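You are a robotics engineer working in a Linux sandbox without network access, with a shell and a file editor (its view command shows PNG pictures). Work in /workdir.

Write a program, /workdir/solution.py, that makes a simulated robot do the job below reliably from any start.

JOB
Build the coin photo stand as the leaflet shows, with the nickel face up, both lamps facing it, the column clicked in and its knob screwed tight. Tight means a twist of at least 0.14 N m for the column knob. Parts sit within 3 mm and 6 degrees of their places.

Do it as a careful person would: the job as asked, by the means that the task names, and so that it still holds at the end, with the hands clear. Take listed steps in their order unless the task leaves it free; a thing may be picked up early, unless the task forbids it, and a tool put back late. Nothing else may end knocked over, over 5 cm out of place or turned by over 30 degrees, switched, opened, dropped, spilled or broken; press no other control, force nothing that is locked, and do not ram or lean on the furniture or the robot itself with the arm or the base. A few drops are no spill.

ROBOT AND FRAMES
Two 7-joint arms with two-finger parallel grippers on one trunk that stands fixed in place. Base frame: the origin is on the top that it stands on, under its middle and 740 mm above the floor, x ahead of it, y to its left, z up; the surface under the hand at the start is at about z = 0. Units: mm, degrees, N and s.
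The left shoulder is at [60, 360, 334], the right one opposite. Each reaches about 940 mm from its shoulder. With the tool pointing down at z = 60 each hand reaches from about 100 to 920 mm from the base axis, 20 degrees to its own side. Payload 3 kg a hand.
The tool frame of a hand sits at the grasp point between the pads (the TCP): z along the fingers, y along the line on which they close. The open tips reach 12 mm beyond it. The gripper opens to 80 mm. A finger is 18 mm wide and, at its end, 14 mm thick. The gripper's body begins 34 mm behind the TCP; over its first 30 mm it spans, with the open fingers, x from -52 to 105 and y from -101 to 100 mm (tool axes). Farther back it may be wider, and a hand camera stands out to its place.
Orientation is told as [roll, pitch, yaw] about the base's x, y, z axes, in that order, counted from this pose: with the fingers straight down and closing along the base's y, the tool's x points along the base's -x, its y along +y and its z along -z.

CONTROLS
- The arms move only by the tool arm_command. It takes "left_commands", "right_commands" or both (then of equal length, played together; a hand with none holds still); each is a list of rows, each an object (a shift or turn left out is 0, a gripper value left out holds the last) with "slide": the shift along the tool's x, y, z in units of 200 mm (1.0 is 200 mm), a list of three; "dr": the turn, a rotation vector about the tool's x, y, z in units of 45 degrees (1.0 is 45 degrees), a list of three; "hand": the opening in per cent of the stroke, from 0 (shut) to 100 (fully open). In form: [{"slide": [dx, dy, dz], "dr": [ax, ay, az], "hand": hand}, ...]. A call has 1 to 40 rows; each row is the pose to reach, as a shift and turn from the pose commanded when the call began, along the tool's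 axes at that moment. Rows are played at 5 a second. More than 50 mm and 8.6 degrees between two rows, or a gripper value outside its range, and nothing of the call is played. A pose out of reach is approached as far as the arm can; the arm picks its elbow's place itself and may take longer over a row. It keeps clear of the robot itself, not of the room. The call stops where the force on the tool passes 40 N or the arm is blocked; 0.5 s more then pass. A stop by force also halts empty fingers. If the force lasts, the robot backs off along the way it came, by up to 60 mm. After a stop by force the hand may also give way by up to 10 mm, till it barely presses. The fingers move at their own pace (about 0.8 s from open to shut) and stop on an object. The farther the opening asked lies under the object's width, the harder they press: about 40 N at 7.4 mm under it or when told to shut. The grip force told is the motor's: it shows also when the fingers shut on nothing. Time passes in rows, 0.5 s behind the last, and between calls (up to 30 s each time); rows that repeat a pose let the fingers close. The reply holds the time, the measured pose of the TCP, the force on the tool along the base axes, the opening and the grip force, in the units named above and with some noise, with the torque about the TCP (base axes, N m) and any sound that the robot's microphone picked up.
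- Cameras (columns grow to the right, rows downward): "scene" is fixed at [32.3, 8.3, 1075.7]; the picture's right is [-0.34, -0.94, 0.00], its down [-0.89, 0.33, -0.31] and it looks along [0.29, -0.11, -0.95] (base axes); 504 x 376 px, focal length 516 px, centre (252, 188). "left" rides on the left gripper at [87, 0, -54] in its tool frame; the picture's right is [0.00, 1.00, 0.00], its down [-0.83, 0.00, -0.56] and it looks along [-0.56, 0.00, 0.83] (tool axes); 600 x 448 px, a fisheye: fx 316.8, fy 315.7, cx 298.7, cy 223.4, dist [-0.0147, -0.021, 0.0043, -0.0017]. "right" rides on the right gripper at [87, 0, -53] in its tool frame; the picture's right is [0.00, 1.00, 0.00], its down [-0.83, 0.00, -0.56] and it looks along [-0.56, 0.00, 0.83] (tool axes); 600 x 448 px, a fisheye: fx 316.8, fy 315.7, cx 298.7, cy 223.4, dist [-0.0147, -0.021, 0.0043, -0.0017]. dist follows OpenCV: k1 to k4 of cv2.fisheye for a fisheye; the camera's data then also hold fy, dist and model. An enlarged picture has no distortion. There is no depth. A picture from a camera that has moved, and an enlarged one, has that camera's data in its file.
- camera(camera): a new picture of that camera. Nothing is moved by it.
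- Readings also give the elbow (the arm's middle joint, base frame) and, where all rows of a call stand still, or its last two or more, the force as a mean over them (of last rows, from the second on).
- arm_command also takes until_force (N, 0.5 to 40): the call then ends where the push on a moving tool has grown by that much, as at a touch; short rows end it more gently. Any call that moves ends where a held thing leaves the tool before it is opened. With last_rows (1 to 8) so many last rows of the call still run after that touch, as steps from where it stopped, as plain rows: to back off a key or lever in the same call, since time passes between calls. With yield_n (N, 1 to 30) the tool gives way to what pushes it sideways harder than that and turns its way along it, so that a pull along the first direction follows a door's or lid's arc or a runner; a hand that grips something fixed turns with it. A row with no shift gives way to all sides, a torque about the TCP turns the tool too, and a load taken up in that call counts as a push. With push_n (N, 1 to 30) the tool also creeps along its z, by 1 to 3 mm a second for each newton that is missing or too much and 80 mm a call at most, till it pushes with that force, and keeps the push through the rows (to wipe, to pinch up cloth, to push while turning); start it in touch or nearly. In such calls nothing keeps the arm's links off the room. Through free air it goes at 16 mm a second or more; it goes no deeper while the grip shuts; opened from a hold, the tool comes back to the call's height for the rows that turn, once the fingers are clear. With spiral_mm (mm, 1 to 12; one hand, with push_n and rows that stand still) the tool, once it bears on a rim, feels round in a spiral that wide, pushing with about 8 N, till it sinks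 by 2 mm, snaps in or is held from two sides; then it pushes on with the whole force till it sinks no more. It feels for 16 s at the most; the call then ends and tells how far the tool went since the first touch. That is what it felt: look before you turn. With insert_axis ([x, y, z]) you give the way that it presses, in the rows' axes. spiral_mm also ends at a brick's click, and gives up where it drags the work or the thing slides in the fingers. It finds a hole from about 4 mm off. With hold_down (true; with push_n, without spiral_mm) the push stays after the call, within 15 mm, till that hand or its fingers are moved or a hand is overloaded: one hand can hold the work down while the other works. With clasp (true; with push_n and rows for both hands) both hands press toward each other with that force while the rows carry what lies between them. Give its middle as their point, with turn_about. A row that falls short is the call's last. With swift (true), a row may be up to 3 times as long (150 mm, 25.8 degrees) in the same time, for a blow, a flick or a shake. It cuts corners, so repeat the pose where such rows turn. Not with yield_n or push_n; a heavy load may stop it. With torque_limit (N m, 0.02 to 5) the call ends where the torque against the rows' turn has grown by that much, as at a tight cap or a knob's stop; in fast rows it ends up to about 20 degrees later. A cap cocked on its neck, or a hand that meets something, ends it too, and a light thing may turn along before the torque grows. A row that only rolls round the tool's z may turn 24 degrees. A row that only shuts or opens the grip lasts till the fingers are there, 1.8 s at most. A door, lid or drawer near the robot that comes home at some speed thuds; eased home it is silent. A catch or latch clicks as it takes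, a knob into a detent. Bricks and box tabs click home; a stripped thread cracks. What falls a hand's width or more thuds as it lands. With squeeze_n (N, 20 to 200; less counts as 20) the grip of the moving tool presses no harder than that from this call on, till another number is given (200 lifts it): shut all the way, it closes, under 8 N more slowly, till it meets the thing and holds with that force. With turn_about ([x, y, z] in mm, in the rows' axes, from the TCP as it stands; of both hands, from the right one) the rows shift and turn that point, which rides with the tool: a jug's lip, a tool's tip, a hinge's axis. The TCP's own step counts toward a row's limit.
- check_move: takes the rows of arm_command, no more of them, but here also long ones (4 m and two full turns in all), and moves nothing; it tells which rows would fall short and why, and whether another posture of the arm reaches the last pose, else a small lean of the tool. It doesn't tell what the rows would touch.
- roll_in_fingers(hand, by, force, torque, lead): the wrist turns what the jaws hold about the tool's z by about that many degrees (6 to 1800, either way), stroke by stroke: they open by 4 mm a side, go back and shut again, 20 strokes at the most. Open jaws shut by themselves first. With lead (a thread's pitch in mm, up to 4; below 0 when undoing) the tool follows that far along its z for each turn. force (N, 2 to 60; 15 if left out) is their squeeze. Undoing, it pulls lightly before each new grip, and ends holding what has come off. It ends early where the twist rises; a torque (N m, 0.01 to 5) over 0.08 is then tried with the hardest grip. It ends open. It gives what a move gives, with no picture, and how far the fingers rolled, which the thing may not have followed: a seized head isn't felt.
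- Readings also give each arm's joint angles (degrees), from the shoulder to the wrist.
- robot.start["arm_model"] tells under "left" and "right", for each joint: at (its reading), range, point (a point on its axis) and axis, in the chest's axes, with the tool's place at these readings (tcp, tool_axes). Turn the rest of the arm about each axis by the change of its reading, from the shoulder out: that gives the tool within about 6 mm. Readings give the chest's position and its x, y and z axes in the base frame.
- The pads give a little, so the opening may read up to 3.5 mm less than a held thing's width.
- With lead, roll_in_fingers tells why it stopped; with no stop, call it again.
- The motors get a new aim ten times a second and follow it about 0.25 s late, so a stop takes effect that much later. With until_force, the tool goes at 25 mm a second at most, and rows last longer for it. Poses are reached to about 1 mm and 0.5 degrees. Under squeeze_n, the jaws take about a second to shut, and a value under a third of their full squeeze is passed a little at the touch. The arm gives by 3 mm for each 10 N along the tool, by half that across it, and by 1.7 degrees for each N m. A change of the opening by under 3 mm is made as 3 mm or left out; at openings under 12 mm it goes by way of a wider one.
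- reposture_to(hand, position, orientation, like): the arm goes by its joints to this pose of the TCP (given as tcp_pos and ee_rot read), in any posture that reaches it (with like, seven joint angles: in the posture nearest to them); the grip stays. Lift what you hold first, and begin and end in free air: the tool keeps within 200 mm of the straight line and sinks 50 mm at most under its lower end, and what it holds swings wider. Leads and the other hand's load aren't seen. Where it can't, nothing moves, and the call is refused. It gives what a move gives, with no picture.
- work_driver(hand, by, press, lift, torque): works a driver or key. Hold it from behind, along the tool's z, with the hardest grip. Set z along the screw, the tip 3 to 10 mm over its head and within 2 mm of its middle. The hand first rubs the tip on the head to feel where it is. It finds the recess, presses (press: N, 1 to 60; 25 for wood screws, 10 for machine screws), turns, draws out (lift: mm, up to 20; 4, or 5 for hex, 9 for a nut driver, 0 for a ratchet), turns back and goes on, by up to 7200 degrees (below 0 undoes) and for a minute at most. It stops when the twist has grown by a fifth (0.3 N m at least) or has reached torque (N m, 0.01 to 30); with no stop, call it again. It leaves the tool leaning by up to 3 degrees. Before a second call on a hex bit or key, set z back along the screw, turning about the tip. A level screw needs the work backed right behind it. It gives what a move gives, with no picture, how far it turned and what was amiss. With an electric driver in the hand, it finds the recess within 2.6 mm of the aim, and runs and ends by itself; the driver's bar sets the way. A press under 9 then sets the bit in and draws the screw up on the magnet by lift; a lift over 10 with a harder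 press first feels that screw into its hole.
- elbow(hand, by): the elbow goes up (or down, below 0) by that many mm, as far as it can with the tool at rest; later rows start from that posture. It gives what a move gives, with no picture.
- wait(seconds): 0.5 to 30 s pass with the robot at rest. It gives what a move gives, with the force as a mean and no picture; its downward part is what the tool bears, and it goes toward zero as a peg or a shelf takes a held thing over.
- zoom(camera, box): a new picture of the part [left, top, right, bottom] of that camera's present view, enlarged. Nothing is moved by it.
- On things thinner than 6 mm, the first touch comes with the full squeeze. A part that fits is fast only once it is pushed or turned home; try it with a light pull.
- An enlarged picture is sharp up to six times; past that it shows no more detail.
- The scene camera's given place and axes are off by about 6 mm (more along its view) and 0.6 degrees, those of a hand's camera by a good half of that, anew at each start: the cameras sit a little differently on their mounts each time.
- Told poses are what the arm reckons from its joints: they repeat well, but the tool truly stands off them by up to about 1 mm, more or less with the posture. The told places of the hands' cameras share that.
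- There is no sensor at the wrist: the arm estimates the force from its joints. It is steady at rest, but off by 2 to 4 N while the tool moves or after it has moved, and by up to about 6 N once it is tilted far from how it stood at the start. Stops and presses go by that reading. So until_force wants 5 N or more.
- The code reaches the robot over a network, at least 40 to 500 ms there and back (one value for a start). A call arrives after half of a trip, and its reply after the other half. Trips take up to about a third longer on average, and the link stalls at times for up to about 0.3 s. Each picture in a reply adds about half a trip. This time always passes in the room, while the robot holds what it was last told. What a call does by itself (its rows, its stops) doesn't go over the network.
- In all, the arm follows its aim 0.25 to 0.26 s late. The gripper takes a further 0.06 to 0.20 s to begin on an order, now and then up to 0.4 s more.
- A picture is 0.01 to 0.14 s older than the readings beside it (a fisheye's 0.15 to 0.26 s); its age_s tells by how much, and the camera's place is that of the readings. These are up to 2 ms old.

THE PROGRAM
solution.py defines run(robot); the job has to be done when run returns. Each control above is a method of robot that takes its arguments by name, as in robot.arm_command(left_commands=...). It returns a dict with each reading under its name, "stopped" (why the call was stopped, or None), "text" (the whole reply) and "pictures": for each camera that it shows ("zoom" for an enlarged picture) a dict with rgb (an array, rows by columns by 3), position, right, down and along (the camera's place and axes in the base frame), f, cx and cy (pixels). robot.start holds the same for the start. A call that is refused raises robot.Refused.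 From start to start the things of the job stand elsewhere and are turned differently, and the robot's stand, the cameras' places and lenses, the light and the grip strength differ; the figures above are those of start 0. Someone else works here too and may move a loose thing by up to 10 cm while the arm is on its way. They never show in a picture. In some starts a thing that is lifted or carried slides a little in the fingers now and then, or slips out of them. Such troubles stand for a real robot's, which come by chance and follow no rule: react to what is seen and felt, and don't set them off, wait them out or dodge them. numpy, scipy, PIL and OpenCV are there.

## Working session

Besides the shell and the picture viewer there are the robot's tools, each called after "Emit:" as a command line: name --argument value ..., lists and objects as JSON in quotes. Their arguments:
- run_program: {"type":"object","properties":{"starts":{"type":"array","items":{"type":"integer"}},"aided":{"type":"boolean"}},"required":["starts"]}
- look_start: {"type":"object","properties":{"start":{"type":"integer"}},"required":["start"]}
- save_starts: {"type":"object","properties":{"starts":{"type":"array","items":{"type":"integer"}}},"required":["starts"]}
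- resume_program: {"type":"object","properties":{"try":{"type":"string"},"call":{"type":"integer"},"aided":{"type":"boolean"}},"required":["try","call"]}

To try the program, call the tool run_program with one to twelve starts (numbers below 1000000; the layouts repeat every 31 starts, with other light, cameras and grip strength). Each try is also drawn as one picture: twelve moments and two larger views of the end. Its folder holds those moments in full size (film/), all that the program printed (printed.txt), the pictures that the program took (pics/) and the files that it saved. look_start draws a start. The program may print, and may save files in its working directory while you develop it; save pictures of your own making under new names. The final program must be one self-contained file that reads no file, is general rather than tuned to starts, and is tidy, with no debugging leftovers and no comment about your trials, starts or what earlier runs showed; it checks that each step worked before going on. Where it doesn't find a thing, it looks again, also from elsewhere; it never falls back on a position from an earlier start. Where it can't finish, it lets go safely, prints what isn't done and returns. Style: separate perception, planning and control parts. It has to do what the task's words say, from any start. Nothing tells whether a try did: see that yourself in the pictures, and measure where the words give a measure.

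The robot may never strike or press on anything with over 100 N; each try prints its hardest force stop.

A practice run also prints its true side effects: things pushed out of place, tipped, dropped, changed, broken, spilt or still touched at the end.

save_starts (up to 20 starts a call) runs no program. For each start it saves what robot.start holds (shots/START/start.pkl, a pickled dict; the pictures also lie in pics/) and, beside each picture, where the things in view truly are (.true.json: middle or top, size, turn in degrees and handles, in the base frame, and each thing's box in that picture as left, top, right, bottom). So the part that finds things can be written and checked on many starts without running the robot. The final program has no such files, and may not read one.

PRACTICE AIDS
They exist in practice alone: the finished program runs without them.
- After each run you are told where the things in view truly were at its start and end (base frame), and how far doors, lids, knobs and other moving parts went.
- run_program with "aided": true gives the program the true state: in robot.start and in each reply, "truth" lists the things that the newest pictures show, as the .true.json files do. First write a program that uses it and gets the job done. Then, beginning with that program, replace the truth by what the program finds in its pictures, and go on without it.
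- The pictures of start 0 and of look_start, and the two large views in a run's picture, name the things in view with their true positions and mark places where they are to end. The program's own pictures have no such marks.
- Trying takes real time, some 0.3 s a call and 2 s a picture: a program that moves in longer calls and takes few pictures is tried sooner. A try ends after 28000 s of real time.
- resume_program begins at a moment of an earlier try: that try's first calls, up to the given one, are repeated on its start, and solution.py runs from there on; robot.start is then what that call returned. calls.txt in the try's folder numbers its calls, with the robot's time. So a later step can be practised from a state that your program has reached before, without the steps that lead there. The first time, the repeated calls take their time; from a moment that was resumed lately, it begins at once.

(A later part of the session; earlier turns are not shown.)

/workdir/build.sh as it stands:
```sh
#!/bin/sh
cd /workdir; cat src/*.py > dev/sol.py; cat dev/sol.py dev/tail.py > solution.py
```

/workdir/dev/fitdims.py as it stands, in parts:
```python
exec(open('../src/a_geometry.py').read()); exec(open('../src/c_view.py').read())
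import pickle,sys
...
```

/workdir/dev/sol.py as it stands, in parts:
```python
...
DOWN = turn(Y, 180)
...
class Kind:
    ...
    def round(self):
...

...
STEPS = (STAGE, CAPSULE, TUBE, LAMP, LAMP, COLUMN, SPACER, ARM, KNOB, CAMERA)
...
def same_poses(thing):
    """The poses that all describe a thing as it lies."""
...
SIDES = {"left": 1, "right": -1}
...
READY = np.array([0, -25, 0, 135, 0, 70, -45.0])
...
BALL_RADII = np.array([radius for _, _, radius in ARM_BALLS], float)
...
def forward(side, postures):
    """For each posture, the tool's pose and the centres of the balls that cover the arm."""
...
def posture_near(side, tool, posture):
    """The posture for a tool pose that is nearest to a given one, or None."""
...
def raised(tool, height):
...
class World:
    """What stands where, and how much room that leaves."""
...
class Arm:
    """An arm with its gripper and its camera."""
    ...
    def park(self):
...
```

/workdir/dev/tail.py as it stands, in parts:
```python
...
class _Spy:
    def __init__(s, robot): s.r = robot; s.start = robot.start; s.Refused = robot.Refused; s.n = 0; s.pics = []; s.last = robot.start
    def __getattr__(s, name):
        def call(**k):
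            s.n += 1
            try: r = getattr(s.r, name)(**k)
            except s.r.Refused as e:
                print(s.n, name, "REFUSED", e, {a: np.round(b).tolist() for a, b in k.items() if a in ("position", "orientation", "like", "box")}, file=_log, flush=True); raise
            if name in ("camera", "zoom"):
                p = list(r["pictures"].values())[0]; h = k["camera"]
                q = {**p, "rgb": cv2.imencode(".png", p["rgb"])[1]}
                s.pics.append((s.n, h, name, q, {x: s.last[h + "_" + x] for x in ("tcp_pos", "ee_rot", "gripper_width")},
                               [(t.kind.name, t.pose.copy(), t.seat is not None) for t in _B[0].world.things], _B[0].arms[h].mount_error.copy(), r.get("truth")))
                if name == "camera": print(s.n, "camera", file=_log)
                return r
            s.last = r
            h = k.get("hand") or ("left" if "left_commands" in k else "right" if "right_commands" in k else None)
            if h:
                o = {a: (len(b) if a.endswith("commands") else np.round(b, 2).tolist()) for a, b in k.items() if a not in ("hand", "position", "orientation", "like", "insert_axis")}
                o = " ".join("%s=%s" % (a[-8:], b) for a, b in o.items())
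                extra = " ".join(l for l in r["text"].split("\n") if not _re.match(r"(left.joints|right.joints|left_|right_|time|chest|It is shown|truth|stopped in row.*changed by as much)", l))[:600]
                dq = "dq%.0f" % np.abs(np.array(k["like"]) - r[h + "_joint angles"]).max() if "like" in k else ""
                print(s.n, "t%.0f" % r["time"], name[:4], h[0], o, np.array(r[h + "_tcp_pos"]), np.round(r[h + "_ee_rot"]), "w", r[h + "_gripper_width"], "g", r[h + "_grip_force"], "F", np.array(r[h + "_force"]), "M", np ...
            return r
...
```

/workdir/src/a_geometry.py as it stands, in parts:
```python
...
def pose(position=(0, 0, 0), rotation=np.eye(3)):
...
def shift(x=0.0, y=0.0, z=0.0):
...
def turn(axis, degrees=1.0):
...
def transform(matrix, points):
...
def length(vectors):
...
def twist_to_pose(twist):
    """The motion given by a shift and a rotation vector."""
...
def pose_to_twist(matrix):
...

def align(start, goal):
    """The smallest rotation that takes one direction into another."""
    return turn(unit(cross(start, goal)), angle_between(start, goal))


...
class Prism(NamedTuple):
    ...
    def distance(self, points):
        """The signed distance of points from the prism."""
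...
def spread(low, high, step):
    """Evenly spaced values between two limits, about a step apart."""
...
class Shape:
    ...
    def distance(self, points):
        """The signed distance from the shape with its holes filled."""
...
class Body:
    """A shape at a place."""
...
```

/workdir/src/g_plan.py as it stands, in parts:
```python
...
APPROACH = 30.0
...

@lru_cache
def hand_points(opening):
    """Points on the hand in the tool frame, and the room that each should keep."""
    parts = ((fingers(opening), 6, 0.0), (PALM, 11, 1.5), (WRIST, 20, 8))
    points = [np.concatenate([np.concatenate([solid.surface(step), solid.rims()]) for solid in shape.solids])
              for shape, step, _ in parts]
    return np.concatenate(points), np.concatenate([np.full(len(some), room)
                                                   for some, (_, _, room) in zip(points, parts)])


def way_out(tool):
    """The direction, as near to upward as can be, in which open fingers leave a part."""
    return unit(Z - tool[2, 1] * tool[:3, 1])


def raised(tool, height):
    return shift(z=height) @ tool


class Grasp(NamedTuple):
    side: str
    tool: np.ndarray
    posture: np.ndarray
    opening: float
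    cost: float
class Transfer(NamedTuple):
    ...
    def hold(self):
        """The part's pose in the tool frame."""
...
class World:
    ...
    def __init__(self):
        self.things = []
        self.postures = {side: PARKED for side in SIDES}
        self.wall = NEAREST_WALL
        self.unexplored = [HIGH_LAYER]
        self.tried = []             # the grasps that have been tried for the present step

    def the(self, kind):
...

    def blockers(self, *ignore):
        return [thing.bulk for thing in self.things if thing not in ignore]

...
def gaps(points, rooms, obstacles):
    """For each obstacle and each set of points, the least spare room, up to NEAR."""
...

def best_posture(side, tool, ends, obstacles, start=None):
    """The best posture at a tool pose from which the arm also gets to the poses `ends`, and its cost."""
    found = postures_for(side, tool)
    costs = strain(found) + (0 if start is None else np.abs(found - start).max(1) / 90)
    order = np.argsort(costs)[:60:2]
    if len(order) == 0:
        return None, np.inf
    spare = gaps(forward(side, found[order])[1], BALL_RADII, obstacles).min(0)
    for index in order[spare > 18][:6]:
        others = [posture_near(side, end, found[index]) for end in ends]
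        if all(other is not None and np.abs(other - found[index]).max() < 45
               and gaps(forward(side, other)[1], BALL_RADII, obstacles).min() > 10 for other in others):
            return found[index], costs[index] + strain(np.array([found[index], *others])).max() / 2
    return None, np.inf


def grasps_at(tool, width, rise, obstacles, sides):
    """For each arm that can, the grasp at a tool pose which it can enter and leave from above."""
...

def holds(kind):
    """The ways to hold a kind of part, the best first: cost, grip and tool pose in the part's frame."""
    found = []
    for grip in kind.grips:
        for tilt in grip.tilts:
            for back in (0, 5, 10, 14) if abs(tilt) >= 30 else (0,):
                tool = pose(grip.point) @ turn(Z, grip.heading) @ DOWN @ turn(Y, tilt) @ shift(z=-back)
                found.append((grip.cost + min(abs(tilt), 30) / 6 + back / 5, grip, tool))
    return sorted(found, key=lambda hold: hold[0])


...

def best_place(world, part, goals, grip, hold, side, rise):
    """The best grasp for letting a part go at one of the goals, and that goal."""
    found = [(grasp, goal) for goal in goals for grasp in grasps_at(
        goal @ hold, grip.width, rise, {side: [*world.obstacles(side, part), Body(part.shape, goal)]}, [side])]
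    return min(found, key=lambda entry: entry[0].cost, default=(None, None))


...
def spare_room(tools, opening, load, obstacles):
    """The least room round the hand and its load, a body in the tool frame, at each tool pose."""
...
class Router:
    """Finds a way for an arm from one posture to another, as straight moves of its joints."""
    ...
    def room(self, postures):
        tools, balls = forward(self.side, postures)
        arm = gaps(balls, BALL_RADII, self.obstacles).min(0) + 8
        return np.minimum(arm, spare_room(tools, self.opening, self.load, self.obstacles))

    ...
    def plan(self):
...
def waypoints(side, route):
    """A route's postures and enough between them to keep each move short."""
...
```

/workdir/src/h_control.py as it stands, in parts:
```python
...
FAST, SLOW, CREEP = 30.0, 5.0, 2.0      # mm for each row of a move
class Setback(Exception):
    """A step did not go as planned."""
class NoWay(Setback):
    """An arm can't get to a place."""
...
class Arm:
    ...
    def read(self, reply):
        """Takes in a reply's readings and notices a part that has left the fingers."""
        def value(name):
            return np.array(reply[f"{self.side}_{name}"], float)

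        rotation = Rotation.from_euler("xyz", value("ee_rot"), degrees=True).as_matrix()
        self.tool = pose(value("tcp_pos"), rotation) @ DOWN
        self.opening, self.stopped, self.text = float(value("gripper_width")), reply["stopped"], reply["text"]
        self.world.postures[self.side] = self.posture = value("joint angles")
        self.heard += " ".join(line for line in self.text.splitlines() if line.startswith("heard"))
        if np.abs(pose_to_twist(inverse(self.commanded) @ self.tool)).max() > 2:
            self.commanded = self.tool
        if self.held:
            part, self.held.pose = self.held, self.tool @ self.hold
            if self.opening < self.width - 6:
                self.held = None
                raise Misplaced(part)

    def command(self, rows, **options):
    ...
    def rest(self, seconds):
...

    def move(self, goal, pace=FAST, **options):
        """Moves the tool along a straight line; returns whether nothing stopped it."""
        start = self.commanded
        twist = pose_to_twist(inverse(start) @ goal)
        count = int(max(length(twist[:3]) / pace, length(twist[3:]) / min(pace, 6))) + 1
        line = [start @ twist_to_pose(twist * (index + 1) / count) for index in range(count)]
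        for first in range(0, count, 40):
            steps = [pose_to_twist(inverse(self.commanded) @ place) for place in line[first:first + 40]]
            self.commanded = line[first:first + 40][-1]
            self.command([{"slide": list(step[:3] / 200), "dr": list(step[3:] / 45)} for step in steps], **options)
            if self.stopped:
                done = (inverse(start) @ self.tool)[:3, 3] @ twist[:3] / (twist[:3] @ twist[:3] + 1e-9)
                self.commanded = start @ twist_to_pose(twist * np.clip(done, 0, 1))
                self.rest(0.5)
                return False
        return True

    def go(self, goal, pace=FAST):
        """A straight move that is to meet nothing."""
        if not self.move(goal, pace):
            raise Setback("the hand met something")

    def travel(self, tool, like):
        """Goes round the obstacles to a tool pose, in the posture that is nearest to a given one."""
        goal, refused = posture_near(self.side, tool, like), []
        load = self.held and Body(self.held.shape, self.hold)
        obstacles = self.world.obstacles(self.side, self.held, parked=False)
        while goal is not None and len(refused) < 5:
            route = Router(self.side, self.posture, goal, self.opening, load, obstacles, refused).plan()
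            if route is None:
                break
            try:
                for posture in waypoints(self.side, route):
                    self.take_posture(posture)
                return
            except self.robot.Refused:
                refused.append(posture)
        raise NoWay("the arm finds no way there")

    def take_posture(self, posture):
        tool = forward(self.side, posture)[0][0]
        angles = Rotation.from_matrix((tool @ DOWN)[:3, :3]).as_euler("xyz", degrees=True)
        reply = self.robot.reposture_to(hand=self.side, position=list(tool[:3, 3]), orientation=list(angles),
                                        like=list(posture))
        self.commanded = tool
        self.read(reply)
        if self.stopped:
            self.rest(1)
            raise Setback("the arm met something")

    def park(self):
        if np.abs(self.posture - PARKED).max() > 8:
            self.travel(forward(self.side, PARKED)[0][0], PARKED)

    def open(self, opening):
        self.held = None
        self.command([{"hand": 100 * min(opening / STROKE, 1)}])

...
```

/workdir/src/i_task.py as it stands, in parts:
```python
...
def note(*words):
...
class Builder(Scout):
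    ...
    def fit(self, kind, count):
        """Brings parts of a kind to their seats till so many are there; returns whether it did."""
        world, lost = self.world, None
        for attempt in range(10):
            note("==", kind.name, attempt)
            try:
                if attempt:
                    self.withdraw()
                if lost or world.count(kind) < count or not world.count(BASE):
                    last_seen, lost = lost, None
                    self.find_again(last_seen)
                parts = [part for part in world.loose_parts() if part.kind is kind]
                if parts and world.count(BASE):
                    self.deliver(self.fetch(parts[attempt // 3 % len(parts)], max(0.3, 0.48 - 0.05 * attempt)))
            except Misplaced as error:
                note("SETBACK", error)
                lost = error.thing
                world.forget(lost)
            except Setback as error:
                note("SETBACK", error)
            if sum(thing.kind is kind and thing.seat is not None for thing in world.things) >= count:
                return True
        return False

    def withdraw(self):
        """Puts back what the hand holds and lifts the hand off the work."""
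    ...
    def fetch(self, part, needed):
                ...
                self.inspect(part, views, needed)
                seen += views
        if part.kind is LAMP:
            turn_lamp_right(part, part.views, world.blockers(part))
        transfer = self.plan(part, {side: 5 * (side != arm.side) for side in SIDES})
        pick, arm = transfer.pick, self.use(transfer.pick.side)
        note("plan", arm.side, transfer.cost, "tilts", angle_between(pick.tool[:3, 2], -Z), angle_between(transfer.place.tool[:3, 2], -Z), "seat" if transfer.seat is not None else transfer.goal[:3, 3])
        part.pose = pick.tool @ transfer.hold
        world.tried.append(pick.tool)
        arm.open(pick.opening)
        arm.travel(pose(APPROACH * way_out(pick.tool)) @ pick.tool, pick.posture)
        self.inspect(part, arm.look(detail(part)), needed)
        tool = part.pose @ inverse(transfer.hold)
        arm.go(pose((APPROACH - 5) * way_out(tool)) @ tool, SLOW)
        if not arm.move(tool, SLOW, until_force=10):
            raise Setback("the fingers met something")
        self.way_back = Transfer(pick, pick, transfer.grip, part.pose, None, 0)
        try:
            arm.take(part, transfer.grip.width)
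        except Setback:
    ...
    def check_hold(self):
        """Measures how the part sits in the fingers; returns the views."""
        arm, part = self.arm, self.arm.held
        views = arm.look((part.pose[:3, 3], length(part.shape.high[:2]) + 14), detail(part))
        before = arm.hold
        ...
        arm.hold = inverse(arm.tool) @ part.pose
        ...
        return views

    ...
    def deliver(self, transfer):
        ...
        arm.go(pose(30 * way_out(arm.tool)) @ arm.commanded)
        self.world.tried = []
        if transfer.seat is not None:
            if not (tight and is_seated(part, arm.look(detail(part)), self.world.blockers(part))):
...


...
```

```bash
cd /workdir && python - <<'E'
def sub(f,a,b):
    s=open(f).read(); assert s.count(a)==1,(f,a,s.count(a)); open(f,'w').write(s.replace(a,b))
def between(f,a,b,new):
    s=open(f).read(); i=s.index(a); j=s.index(b,i); open(f,'w').write(s[:i]+new+s[j:])
C='src/h_control.py'; P='src/g_plan.py'; T='src/i_task.py'
between(C,'    def move(self','    def go(self','''    def rows_for(self, tools):
        steps = [pose_to_twist(inverse(self.commanded) @ tool) for tool in tools]
        return [{"slide": list(step[:3] / 200), "dr": list(step[3:] / 45)} for step in steps]

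    def follow(self, tools, **options):
        """Moves the tool through poses that lie close together; returns whether nothing stopped it."""
        rows, self.commanded = self.rows_for(tools), tools[-1]
        self.command(rows, **options)
        if not self.stopped and apart(self.tool, tools[-1]) > 4:
            raise NoWay("the arm falls short")
        return not self.stopped

    def move(self, goal, pace=FAST, **options):
        """Moves the tool along a straight line; returns whether nothing stopped it."""
        start = self.commanded
        twist = pose_to_twist(inverse(start) @ goal)
        count = int(max(length(twist[:3]) / pace, length(twist[3:]) / min(pace, 6))) + 1
        line = [start @ twist_to_pose(twist * (index + 1) / count) for index in range(count)]
        if all(self.follow(line[first:first + 40], **options) for first in range(0, count, 40)):
            return True
        done = (inverse(start) @ self.tool)[:3, 3] @ twist[:3] / (twist[:3] @ twist[:3] + 1e-9)
        self.commanded = start @ twist_to_pose(twist * np.clip(done, 0, 1))
        self.rest(0.5)
        return False

''')
between(C,'    def travel(self','    def take_posture(self','''    def travel(self, tool, like):
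        """Goes round the obstacles to a tool pose, in the posture that is nearest to a given one."""
        goal, refused = posture_near(self.side, tool, like), []
        load = self.held and Body(self.held.shape, self.hold)
        obstacles = self.world.obstacles(self.side, self.held, parked=False)
        for _ in range(0 if goal is None else 8):
            route = Router(self.side, self.posture, goal, self.opening, load, obstacles, refused).plan()
            if route is None:
                break
            try:
                for posture in waypoints(self.side, route):
                    self.take_posture(posture)
                return
            except self.robot.Refused:
                if not self.steer(posture, obstacles):
                    refused.append(posture)
                elif apart(self.tool, tool) < 4:
                    return
        raise NoWay("the arm finds no way there")

    def steer(self, posture, obstacles):
        """Leads only the tool along the way to a posture; returns whether it got there."""
        tools = tool_path(self.side, self.posture, posture)
        verdict = self.robot.check_move(**{f"{self.side}_commands": self.rows_for(tools[::-2][::-1])})
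        if "fall short" in verdict["text"]:
            return False
        room = min(15, arm_room(self.side, self.posture, obstacles)[0] - 5)
        for first in range(0, len(tools), 4):
            if not self.follow(tools[first:first + 4]):
                raise Setback("the arm met something")
            if arm_room(self.side, self.posture, obstacles)[0] < room:
                return False
        return True

''')
sub(C,'''        if np.abs(pose_to_twist(inverse(self.commanded) @ self.tool)).max() > 2:''','''        if apart(self.commanded, self.tool) > 2:''')
sub('src/a_geometry.py','''def align(start, goal):''','''def apart(first, second):
    """The largest difference between two poses, in mm or degrees."""
    return np.abs(pose_to_twist(inverse(first) @ second)).max()


def align(start, goal):''')
sub(P,'''def best_posture(side''','''def arm_room(side, postures, obstacles):
    """The least room round an arm's links in each posture."""
    return gaps(forward(side, postures)[1], BALL_RADII, obstacles).min(0)


def best_posture(side''')
sub(P,'''    spare = gaps(forward(side, found[order])[1], BALL_RADII, obstacles).min(0)
    for index in order[spare > 18][:6]:''','''    for index in order[arm_room(side, found[order], obstacles) > 18][:6]:''')
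sub(P,'''gaps(forward(side, other)[1], BALL_RADII, obstacles).min() > 10 for''','''arm_room(side, other, obstacles) > 10 for''')
sub(P,'''        tools, balls = forward(self.side, postures)
        arm = gaps(balls, BALL_RADII, self.obstacles).min(0) + 8
        return np.minimum(arm, spare_room(tools, self.opening, self.load, self.obstacles))''','''        hand = spare_room(forward(self.side, postures)[0], self.opening, self.load, self.obstacles)
        return np.minimum(hand, arm_room(self.side, postures, self.obstacles) + 8)''')
s=open(P).read()
s+='''

def tool_path(side, first, last):
    """The tool's poses, each a short step apart, on the straight move of the joints between two postures."""
    tools = forward(side, np.linspace(first, last, 200))[0]
    path = [tools[0]]
    for tool in tools:
        twist = pose_to_twist(inverse(path[-1]) @ tool)
        if length(twist[:3]) > 20 or length(twist[3:]) > 5:
            path.append(tool)
    return [*path[1:], tools[-1]]
'''
open(P,'w').write(s)
between(P,'def holds(kind)','def best_place','''@lru_cache
def holds(kind):
    """The ways to hold a kind of part, the best first: cost, grip and tool pose in the part's frame."""
    found = []
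    for grip in kind.grips:
        pad = np.array([(x, grip.width / 2, z) for x in spread(-9, 9, 1) for z in spread(-8, 12, 1)])
        for tilt in grip.tilts:
            for back in (0, 5, 10, 14) if abs(tilt) >= 30 else (0,):
                tool = pose(grip.point) @ turn(Z, grip.heading) @ DOWN @ turn(Y, tilt) @ shift(z=-back)
                touched = np.sum(kind.shape.distance(transform(tool, pad)) < 0.7)
                if touched >= 36:
                    found.append((grip.cost + min(abs(tilt), 30) / 6 + back / 5, grip, tool))
    return sorted(found, key=lambda hold: hold[0])


def picks(world, part, grip, hold, sides):
    """For each arm that can, its best grasp of a part in a given hold."""
    obstacles = {side: world.obstacles(side) for side in sides}
    found = [grasp._replace(cost=grasp.cost + sides[grasp.side] + world.doubt(grasp)) for place in same_poses(part)
             for grasp in grasps_at(place @ hold, grip.width, 90, obstacles, list(sides))]
    return {grasp.side: grasp for grasp in sorted(found, key=lambda grasp: -grasp.cost) if grasp.cost < np.inf}


''')
sub(P,'''    found = [(grasp, goal) for goal in goals for grasp in grasps_at(
        goal @ hold, grip.width, rise, {side: [*world.obstacles(side, part), Body(part.shape, goal)]}, [side])]
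''','''    found = [(grasp._replace(cost=grasp.cost + world.doubt(grasp)), goal) for goal in goals for grasp in grasps_at(
        goal @ hold, grip.width, rise, {side: [*world.obstacles(side, part), Body(part.shape, goal)]}, [side])]
''')
sub(P,'''        self.tried = []             # the grasps that have been tried for the present step
''','''        self.failures = []          # the grasps that failed in the present step, each with its penalty
''')
sub(P,'''    def blockers(self''','''    def doubt(self, grasp):
        """The cost of a grasp for being like others that have failed."""
        return sum(penalty for failed, penalty in self.failures
                   if failed.side == grasp.side and apart(failed.tool, grasp.tool) < 12)

    def blockers(self''')
sub(T,'''        world.tried.append(pick.tool)
        arm.open(pick.opening)
        arm.travel(pose(APPROACH * way_out(pick.tool)) @ pick.tool, pick.posture)
''','''        self.grasp = pick
        arm.open(pick.opening)
        arm.travel(pose(APPROACH * way_out(pick.tool)) @ pick.tool, pick.posture)
''')
sub(T,'''        arm, part = self.arm, self.arm.held
        entry = part''','''        arm, part, self.grasp = self.arm, self.arm.held, transfer.place
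        entry = part''')
sub(T,'''        self.world.tried = []
''','')
sub(T,'''        world, lost = self.world, None
        for attempt in range(10):
''','''        world, lost = self.world, None
        world.failures = []
        for attempt in range(12):
''')
sub(T,'''            try:
                if attempt:
                    self.withdraw()
''','''            try:
                if attempt:
                    self.withdraw()
                self.grasp = None
''')
sub(T,'''                note("SETBACK", error)
            if sum''','''                note("SETBACK", error)
                if self.grasp:
                    world.failures.append((self.grasp, np.inf if isinstance(error, NoWay) else 4))
            if sum''')
sub('dev/tail.py','''np.round(r[h + "_ee_rot"]), "w"''','''np.round(r[h + "_ee_rot"]), *(["q", str(np.round(r[h + "_joint angles"]).astype(int).tolist()).replace(" ", "")] if "like" in k or "steer" in [f.name for f in _tb.extract_stack()] else []), "w"''')
sub('dev/tail.py','''            s.last = r
''','''            if name == "check_move":
                print(s.n, "   # check", r["text"][:300], file=_log); return r
            s.last = r
''')
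sub('dev/tail.py','time|chest|','time|chest|head pan|')
E
./build.sh; cd dev; export OMP_NUM_THREADS=1; cat > t4.py <<'E'
from common import *
for k in set(STEPS):
    print(k.name,len(holds(k)),[(int(round(np.degrees(np.arctan2(t[2,0],-t[2,2])))),int(round(length(t[:3,3]-g.point)))) for c,g,t in holds(k) if g is k.grips[0] and t[2,0]>=-1e-6])
E
python t4.py
```

```text
lamp 172 [(0, 0), (15, 0), (30, 0), (45, 0), (60, 0), (75, 0), (90, 0), (30, 5), (45, 5), (60, 5), (75, 5), (90, 5), (30, 10), (45, 10), (60, 10), (75, 10), (90, 10), (30, 14), (45, 14), (60, 14), (75, 14), (90, 14)]
knob 31 [(0, 0), (15, 0), (30, 0), (45, 0), (60, 0), (75, 0), (90, 0), (30, 5), (45, 5), (60, 5), (75, 5), (90, 5), (45, 10), (60, 10), (75, 10), (90, 10)]
macro camera 43 [(0, 0), (15, 0), (30, 0), (45, 0), (60, 0), (75, 0), (90, 0), (30, 5), (45, 5), (60, 5), (75, 5), (90, 5), (30, 10), (45, 10), (60, 10), (75, 10), (90, 10), (30, 14), (45, 14), (60, 14), (75, 14), (90, 14)]
diffuser tube 43 [(0, 0), (15, 0), (30, 0), (45, 0), (60, 0), (75, 0), (90, 0), (30, 5), (45, 5), (60, 5), (75, 5), (90, 5), (30, 10), (45, 10), (60, 10), (75, 10), (90, 10), (30, 14), (45, 14), (60, 14), (75, 14), (90, 14)]
coin stage 33 [(0, 0), (15, 0), (30, 0), (45, 0), (60, 0), (75, 0), (90, 0), (30, 5), (45, 5), (60, 5), (75, 5), (90, 5), (45, 10), (60, 10), (75, 10), (90, 10), (90, 14)]
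column 43 [(0, 0), (15, 0), (30, 0), (45, 0), (60, 0), (75, 0), (90, 0), (30, 5), (45, 5), (60, 5), (75, 5), (90, 5), (30, 10), (45, 10), (60, 10), (75, 10), (90, 10), (30, 14), (45, 14), (60, 14), (75, 14), (90, 14)]
spacer 50 [(0, 0), (15, 0), (30, 0), (30, 5)]
camera arm 66 [(0, 0), (15, 0), (30, 0), (30, 5), (30, 10), (30, 14)]
nickel capsule 9 [(0, 0), (15, 0), (30, 0), (45, 0), (60, 0)]
```

```bash
cd /workdir && python - <<'E'
def sub(f,a,b):
    s=open(f).read(); assert s.count(a)==1,(f,a,s.count(a)); open(f,'w').write(s.replace(a,b))
P='src/g_plan.py'
sub(P,'''                touched = np.sum(kind.shape.distance(transform(tool, pad)) < 0.7)
                if touched >= 36:
''','''                touched = transform(tool, pad)[kind.shape.distance(transform(tool, pad)) < 0.7]
                if len(touched) >= 36 and not (kind.round and min(touched[:, 0].max(), -touched[:, 0].min()) < 3):
''')
E
./build.sh; cd dev; export OMP_NUM_THREADS=1; (timeout 550 python pl.py 4 5 0 12 > o1.txt 2>&1 &) ; timeout 550 python pl.py 6 9 10 13 > o2.txt 2>&1; sleep 20; cat o1.txt o2.txt
```

```text
4 8s stag l c3 t0/0 r211 1+0s | caps r c6 t0/0 r211 1+1s | tube l c1 t0/0 r212 0+1s | lamp l c15 t60/30 r113 0+0s | lamp l c1 t0/0 r111 0+0s | colu l c3 t0/0 r121 0+0s | spac l c4 t0/0 r112 0+0s | !!camera arm NONE [ 206. -337.   15.] [-0.2 -0.   1. ] 1s | knob r c7 t0/0 r212 0+1s | came r c5 t15/15 r122 1+0s
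5 19s stag r c3 t0/0 r212 0+1s | caps>[ 370. -440.] l c15 t45/45 r112 10+0s | caps r c7 t0/0 r222 1+1s | tube r c1 t0/0 r112 0+0s | lamp r c1 t0/0 r111 0+0s | lamp r c15 t45/45 r223 1+0s | colu l c1 t0/0 r221 0+1s | spac l c4 t0/0 r112 0+0s | arm l c3 t0/0 r112 0+0s | !!knob NONE [ 157. -246.    9.] [0. 0. 1.] 2s | came r c11 t25/60 r213 1+1s
0 15s stag r c3 t0/0 r211 1+1s | caps r c8 t16/0 r132 1+0s | tube l c1 t0/0 r222 0+1s | lamp>[ 552. -249.] r c7 t0/0 r223 2+1s | lamp r c11 t60/30 r123 0+0s | lamp r c5 t0/0 r122 0+0s | colu l c1 t0/0 r212 0+1s | spac l c4 t0/0 r112 0+0s | arm l c2 t0/0 r112 0+0s | knob>[ 550. -280.] l c12 t30/30 r122 4+0s | knob r c3 t0/0 r213 0+0s | came l c5 t15/15 r311 1+1s
12 17s stag r c3 t0/0 r222 1+1s | !!nickel capsule NONE [239. 306.   9.] [0.  0.4 0.9] 2s | tube r c1 t0/0 r112 0+0s | lamp r c1 t0/0 r111 0+0s | lamp l c1 t0/0 r212 0+0s | colu l c1 t0/0 r121 0+0s | spac>[550. 240.] r c21 t15/75 r223 5+1s | spac l c3 t0/0 r312 0+0s | arm l c8 t15/15 r112 0+0s | knob>[550. 240.] l c10 t15/15 r123 3+0s | knob l c3 t0/0 r122 0+0s | came l c1 t0/0 r112 0+0s
6 12s stag l c3 t0/0 r211 1+0s | caps r c13 t31/0 r232 1+1s | tube l c1 t0/0 r212 0+0s | !!lamp NONE [517. 130.  18.] [ 1.  0. -0.] 1s | lamp r c2 t0/0 r211 0+1s | colu l c4 t15/15 r511 0+1s | spac r c15 t15/75 r212 0+0s | arm l c4 t0/0 r323 0+1s | !!knob NONE [ 211. -481.   13.] [0.4 0.1 0.9] 2s | came r c6 t15/15 r222 1+0s
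9 9s stag r c3 t0/0 r212 1+1s | !!nickel capsule NONE [217. 382.   9.] [-0.4  0.   0.9] 3s | tube r c1 t0/0 r112 0+0s | lamp r c2 t0/0 r111 0+0s | lamp l c16 t60/30 r223 0+1s | colu l c2 t0/0 r122 0+0s | spac r c16 t15/75 r223 0+1s | arm l c3 t0/0 r211 0+1s | knob l c4 t0/0 r111 0+0s | came l c1 t0/0 r111 0+0s
10 20s stag l c4 t0/0 r221 1+0s | caps l c8 t0/0 r121 1+0s | tube l c1 t0/0 r122 0+0s | lamp>[ 450. -100.] r c15 t15/75 r223 4+1s | lamp l c1 t0/0 r322 0+1s | lamp r c7 t0/0 r322 0+1s | colu l c4 t15/15 r311 0+1s | spac r c16 t15/75 r223 0+0s | arm l c5 t0/0 r412 0+1s | knob>[ 570. -480.] r c12 t30/30 r222 3+0s | knob r c6 t0/0 r232 0+0s | came r c8 t15/15 r122 3+0s
13 11s stag r c3 t0/0 r211 0+1s | !!nickel capsule NONE [306. 313.  13.] [ 0.1 -0.1  1. ] 2s | tube r c1 t0/0 r112 0+0s | lamp l c3 t0/0 r221 0+0s | lamp r c1 t0/0 r322 0+1s | colu l c2 t0/0 r222 0+1s | spac l c4 t0/0 r112 0+0s | arm l c3 t0/0 r112 0+0s | knob>[ 570. -180.] l c10 t15/15 r123 2+0s | knob r c3 t0/0 r222 0+1s | came l c1 t0/0 r311 0+1s
```

```bash
cd /workdir && cat > dev/probe1.py <<'E'

import pickle
def run(robot):
    w=World(); arms={s:Arm(robot,s,w) for s in SIDES}; out=[]
    for a in arms.values(): a.go(raised(a.tool,70))
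    for a in arms.values(): a.park()
    def chk(side,Ts):
        return robot.check_move(**{side+'_commands':arms[side].rows_for(Ts)})['text']
    for side,like in (('left',(380,-60,330)),('right',(420,-360,330))):
        a=arms[side]
        for yaw in range(-180,180,30):
            T0=pose(like)@turn(Z,yaw)@DOWN
            q=best_posture(side,T0,[],w.obstacles(side),READY)[0]
            if q is None: continue
            try: a.travel(T0,q)
            except Setback as e: print(side,yaw,e); continue
            for tilt in (0,20,-20,40,-40):
                R=turn(Z,yaw)@DOWN@turn(Y,tilt)
                for ang in ((90,70,50,30,10,-10,-30) if side=='left' else (70,35,0,-35)):
                    d=np.array([np.cos(np.radians(ang)),np.sin(np.radians(ang)),0]); c=np.array([60,-360,22.])
                    r0=240 if side=='left' else 380
                    try: t=chk(side,[pose(c+r0*d+150*Z)@R,pose(c+r0*d)@R,pose(c+60*d)@R])
                    except robot.Refused as e: t='REFUSED '+str(e)
                    out.append((side,yaw,tilt,ang,r0,t,a.posture))
        a.park()
    pickle.dump(out,open('probe.pkl','wb'))
E
cat dev/sol.py dev/probe1.py > solution.py
```

```text
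(no output)
```

Emit:
run_program --starts '[8]'

```text
start 8: the program ran to its end; ended at 195 s after 716 calls; force stops 0; side effects: none; picture: runs/019_start8/film.png
truly, at the start (base frame, mm): photo stand base middle [320.0, 67.0, 20.0], turned -175.0 degrees; coin stage middle [236.0, 221.0, 18.0], turned 59.0 degrees; nickel capsule middle [243.0, 315.0, 13.0], turned 45.0 degrees; diffuser tube middle [356.0, 277.0, 28.0], turned -169.0 degrees; plug-in lamp middle [261.0, 419.0, 36.0], turned 3.0 degrees; plug-in lamp middle [310.0, 192.0, 44.0], turned 154.0 degrees; height spacer middle [160.0, -81.0, 38.0], turned 180.0 degrees; camera arm middle [318.0, -130.0, 18.0], turned 177.0 degrees; macro camera middle [349.0, -308.0, 49.0], turned 60.0 degrees; square column middle [405.0, -155.0, 80.0], turned -90.0 degrees; column knob middle [242.0, -308.0, 18.0], turned -14.0 degrees; photo stand leaflet middle [628.0, 51.0, 133.0], turned -83.0 degrees; stage parts board middle [335.0, 295.0, 11.0], turned -90.0 degrees; camera parts board middle [335.0, -220.0, 14.0], turned -90.0 degrees
truly, at the end (base frame, mm): photo stand base middle [320.0, 67.0, 20.0], turned -175.0 degrees; coin stage middle [236.0, 221.0, 18.0], turned 59.0 degrees; nickel capsule middle [243.0, 315.0, 13.0], turned 45.0 degrees; diffuser tube middle [356.0, 277.0, 28.0], turned -169.0 degrees; plug-in lamp middle [261.0, 419.0, 36.0], turned 3.0 degrees; plug-in lamp middle [310.0, 192.0, 44.0], turned 154.0 degrees; height spacer middle [160.0, -81.0, 38.0], turned 180.0 degrees; camera arm middle [318.0, -130.0, 18.0], turned 177.0 degrees; macro camera middle [349.0, -308.0, 49.0], turned 60.0 degrees; square column middle [405.0, -155.0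, 80.0], turned -90.0 degrees; column knob middle [242.0, -308.0, 18.0], turned -14.0 degrees
```

```bash
cd /workdir && cat build.sh && wc -l src/*.py dev/*.py && ls runs | tail -30
```

```text
#!/bin/sh
cd /workdir; cat src/*.py > dev/sol.py; cat dev/sol.py dev/tail.py > solution.py
   255 src/a_geometry.py
   183 src/b_shapes.py
   201 src/c_view.py
   184 src/d_detect.py
   104 src/e_track.py
    88 src/f_kin.py
   415 src/g_plan.py
   174 src/h_control.py
   362 src/i_task.py
     9 dev/cache.py
     7 dev/cam0.py
    26 dev/common.py
    32 dev/cs.py
    20 dev/det.py
    38 dev/fd2.py
    13 dev/fd3.py
    56 dev/fd4.py
    44 dev/fd5.py
    56 dev/fitdims.py
    19 dev/grid.py
    42 dev/kin.py
    78 dev/l.py
    36 dev/lib0.py
    10 dev/m1.py
    11 dev/mont.py
     9 dev/ov.py
    34 dev/pl.py
    26 dev/probe1.py
     9 dev/show.py
  1966 dev/sol.py
    14 dev/t1.py
    10 dev/t2.py
    12 dev/t3.py
     3 dev/t4.py
    47 dev/tail.py
    21 dev/vw.py
  4614 total
008_start1
008_start10
008_start12
008_start13
008_start2
008_start3
008_start4
008_start5
008_start6
008_start8
008_start9
009_start10
010_start8
011_start8
012_start8
013_start8
014_start8
015_start8
016_start1
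016_start2
016_start3
016_start8
017_start10
017_start11
017_start12
017_start5
017_start7
017_start9
018_start8
019_start8
```

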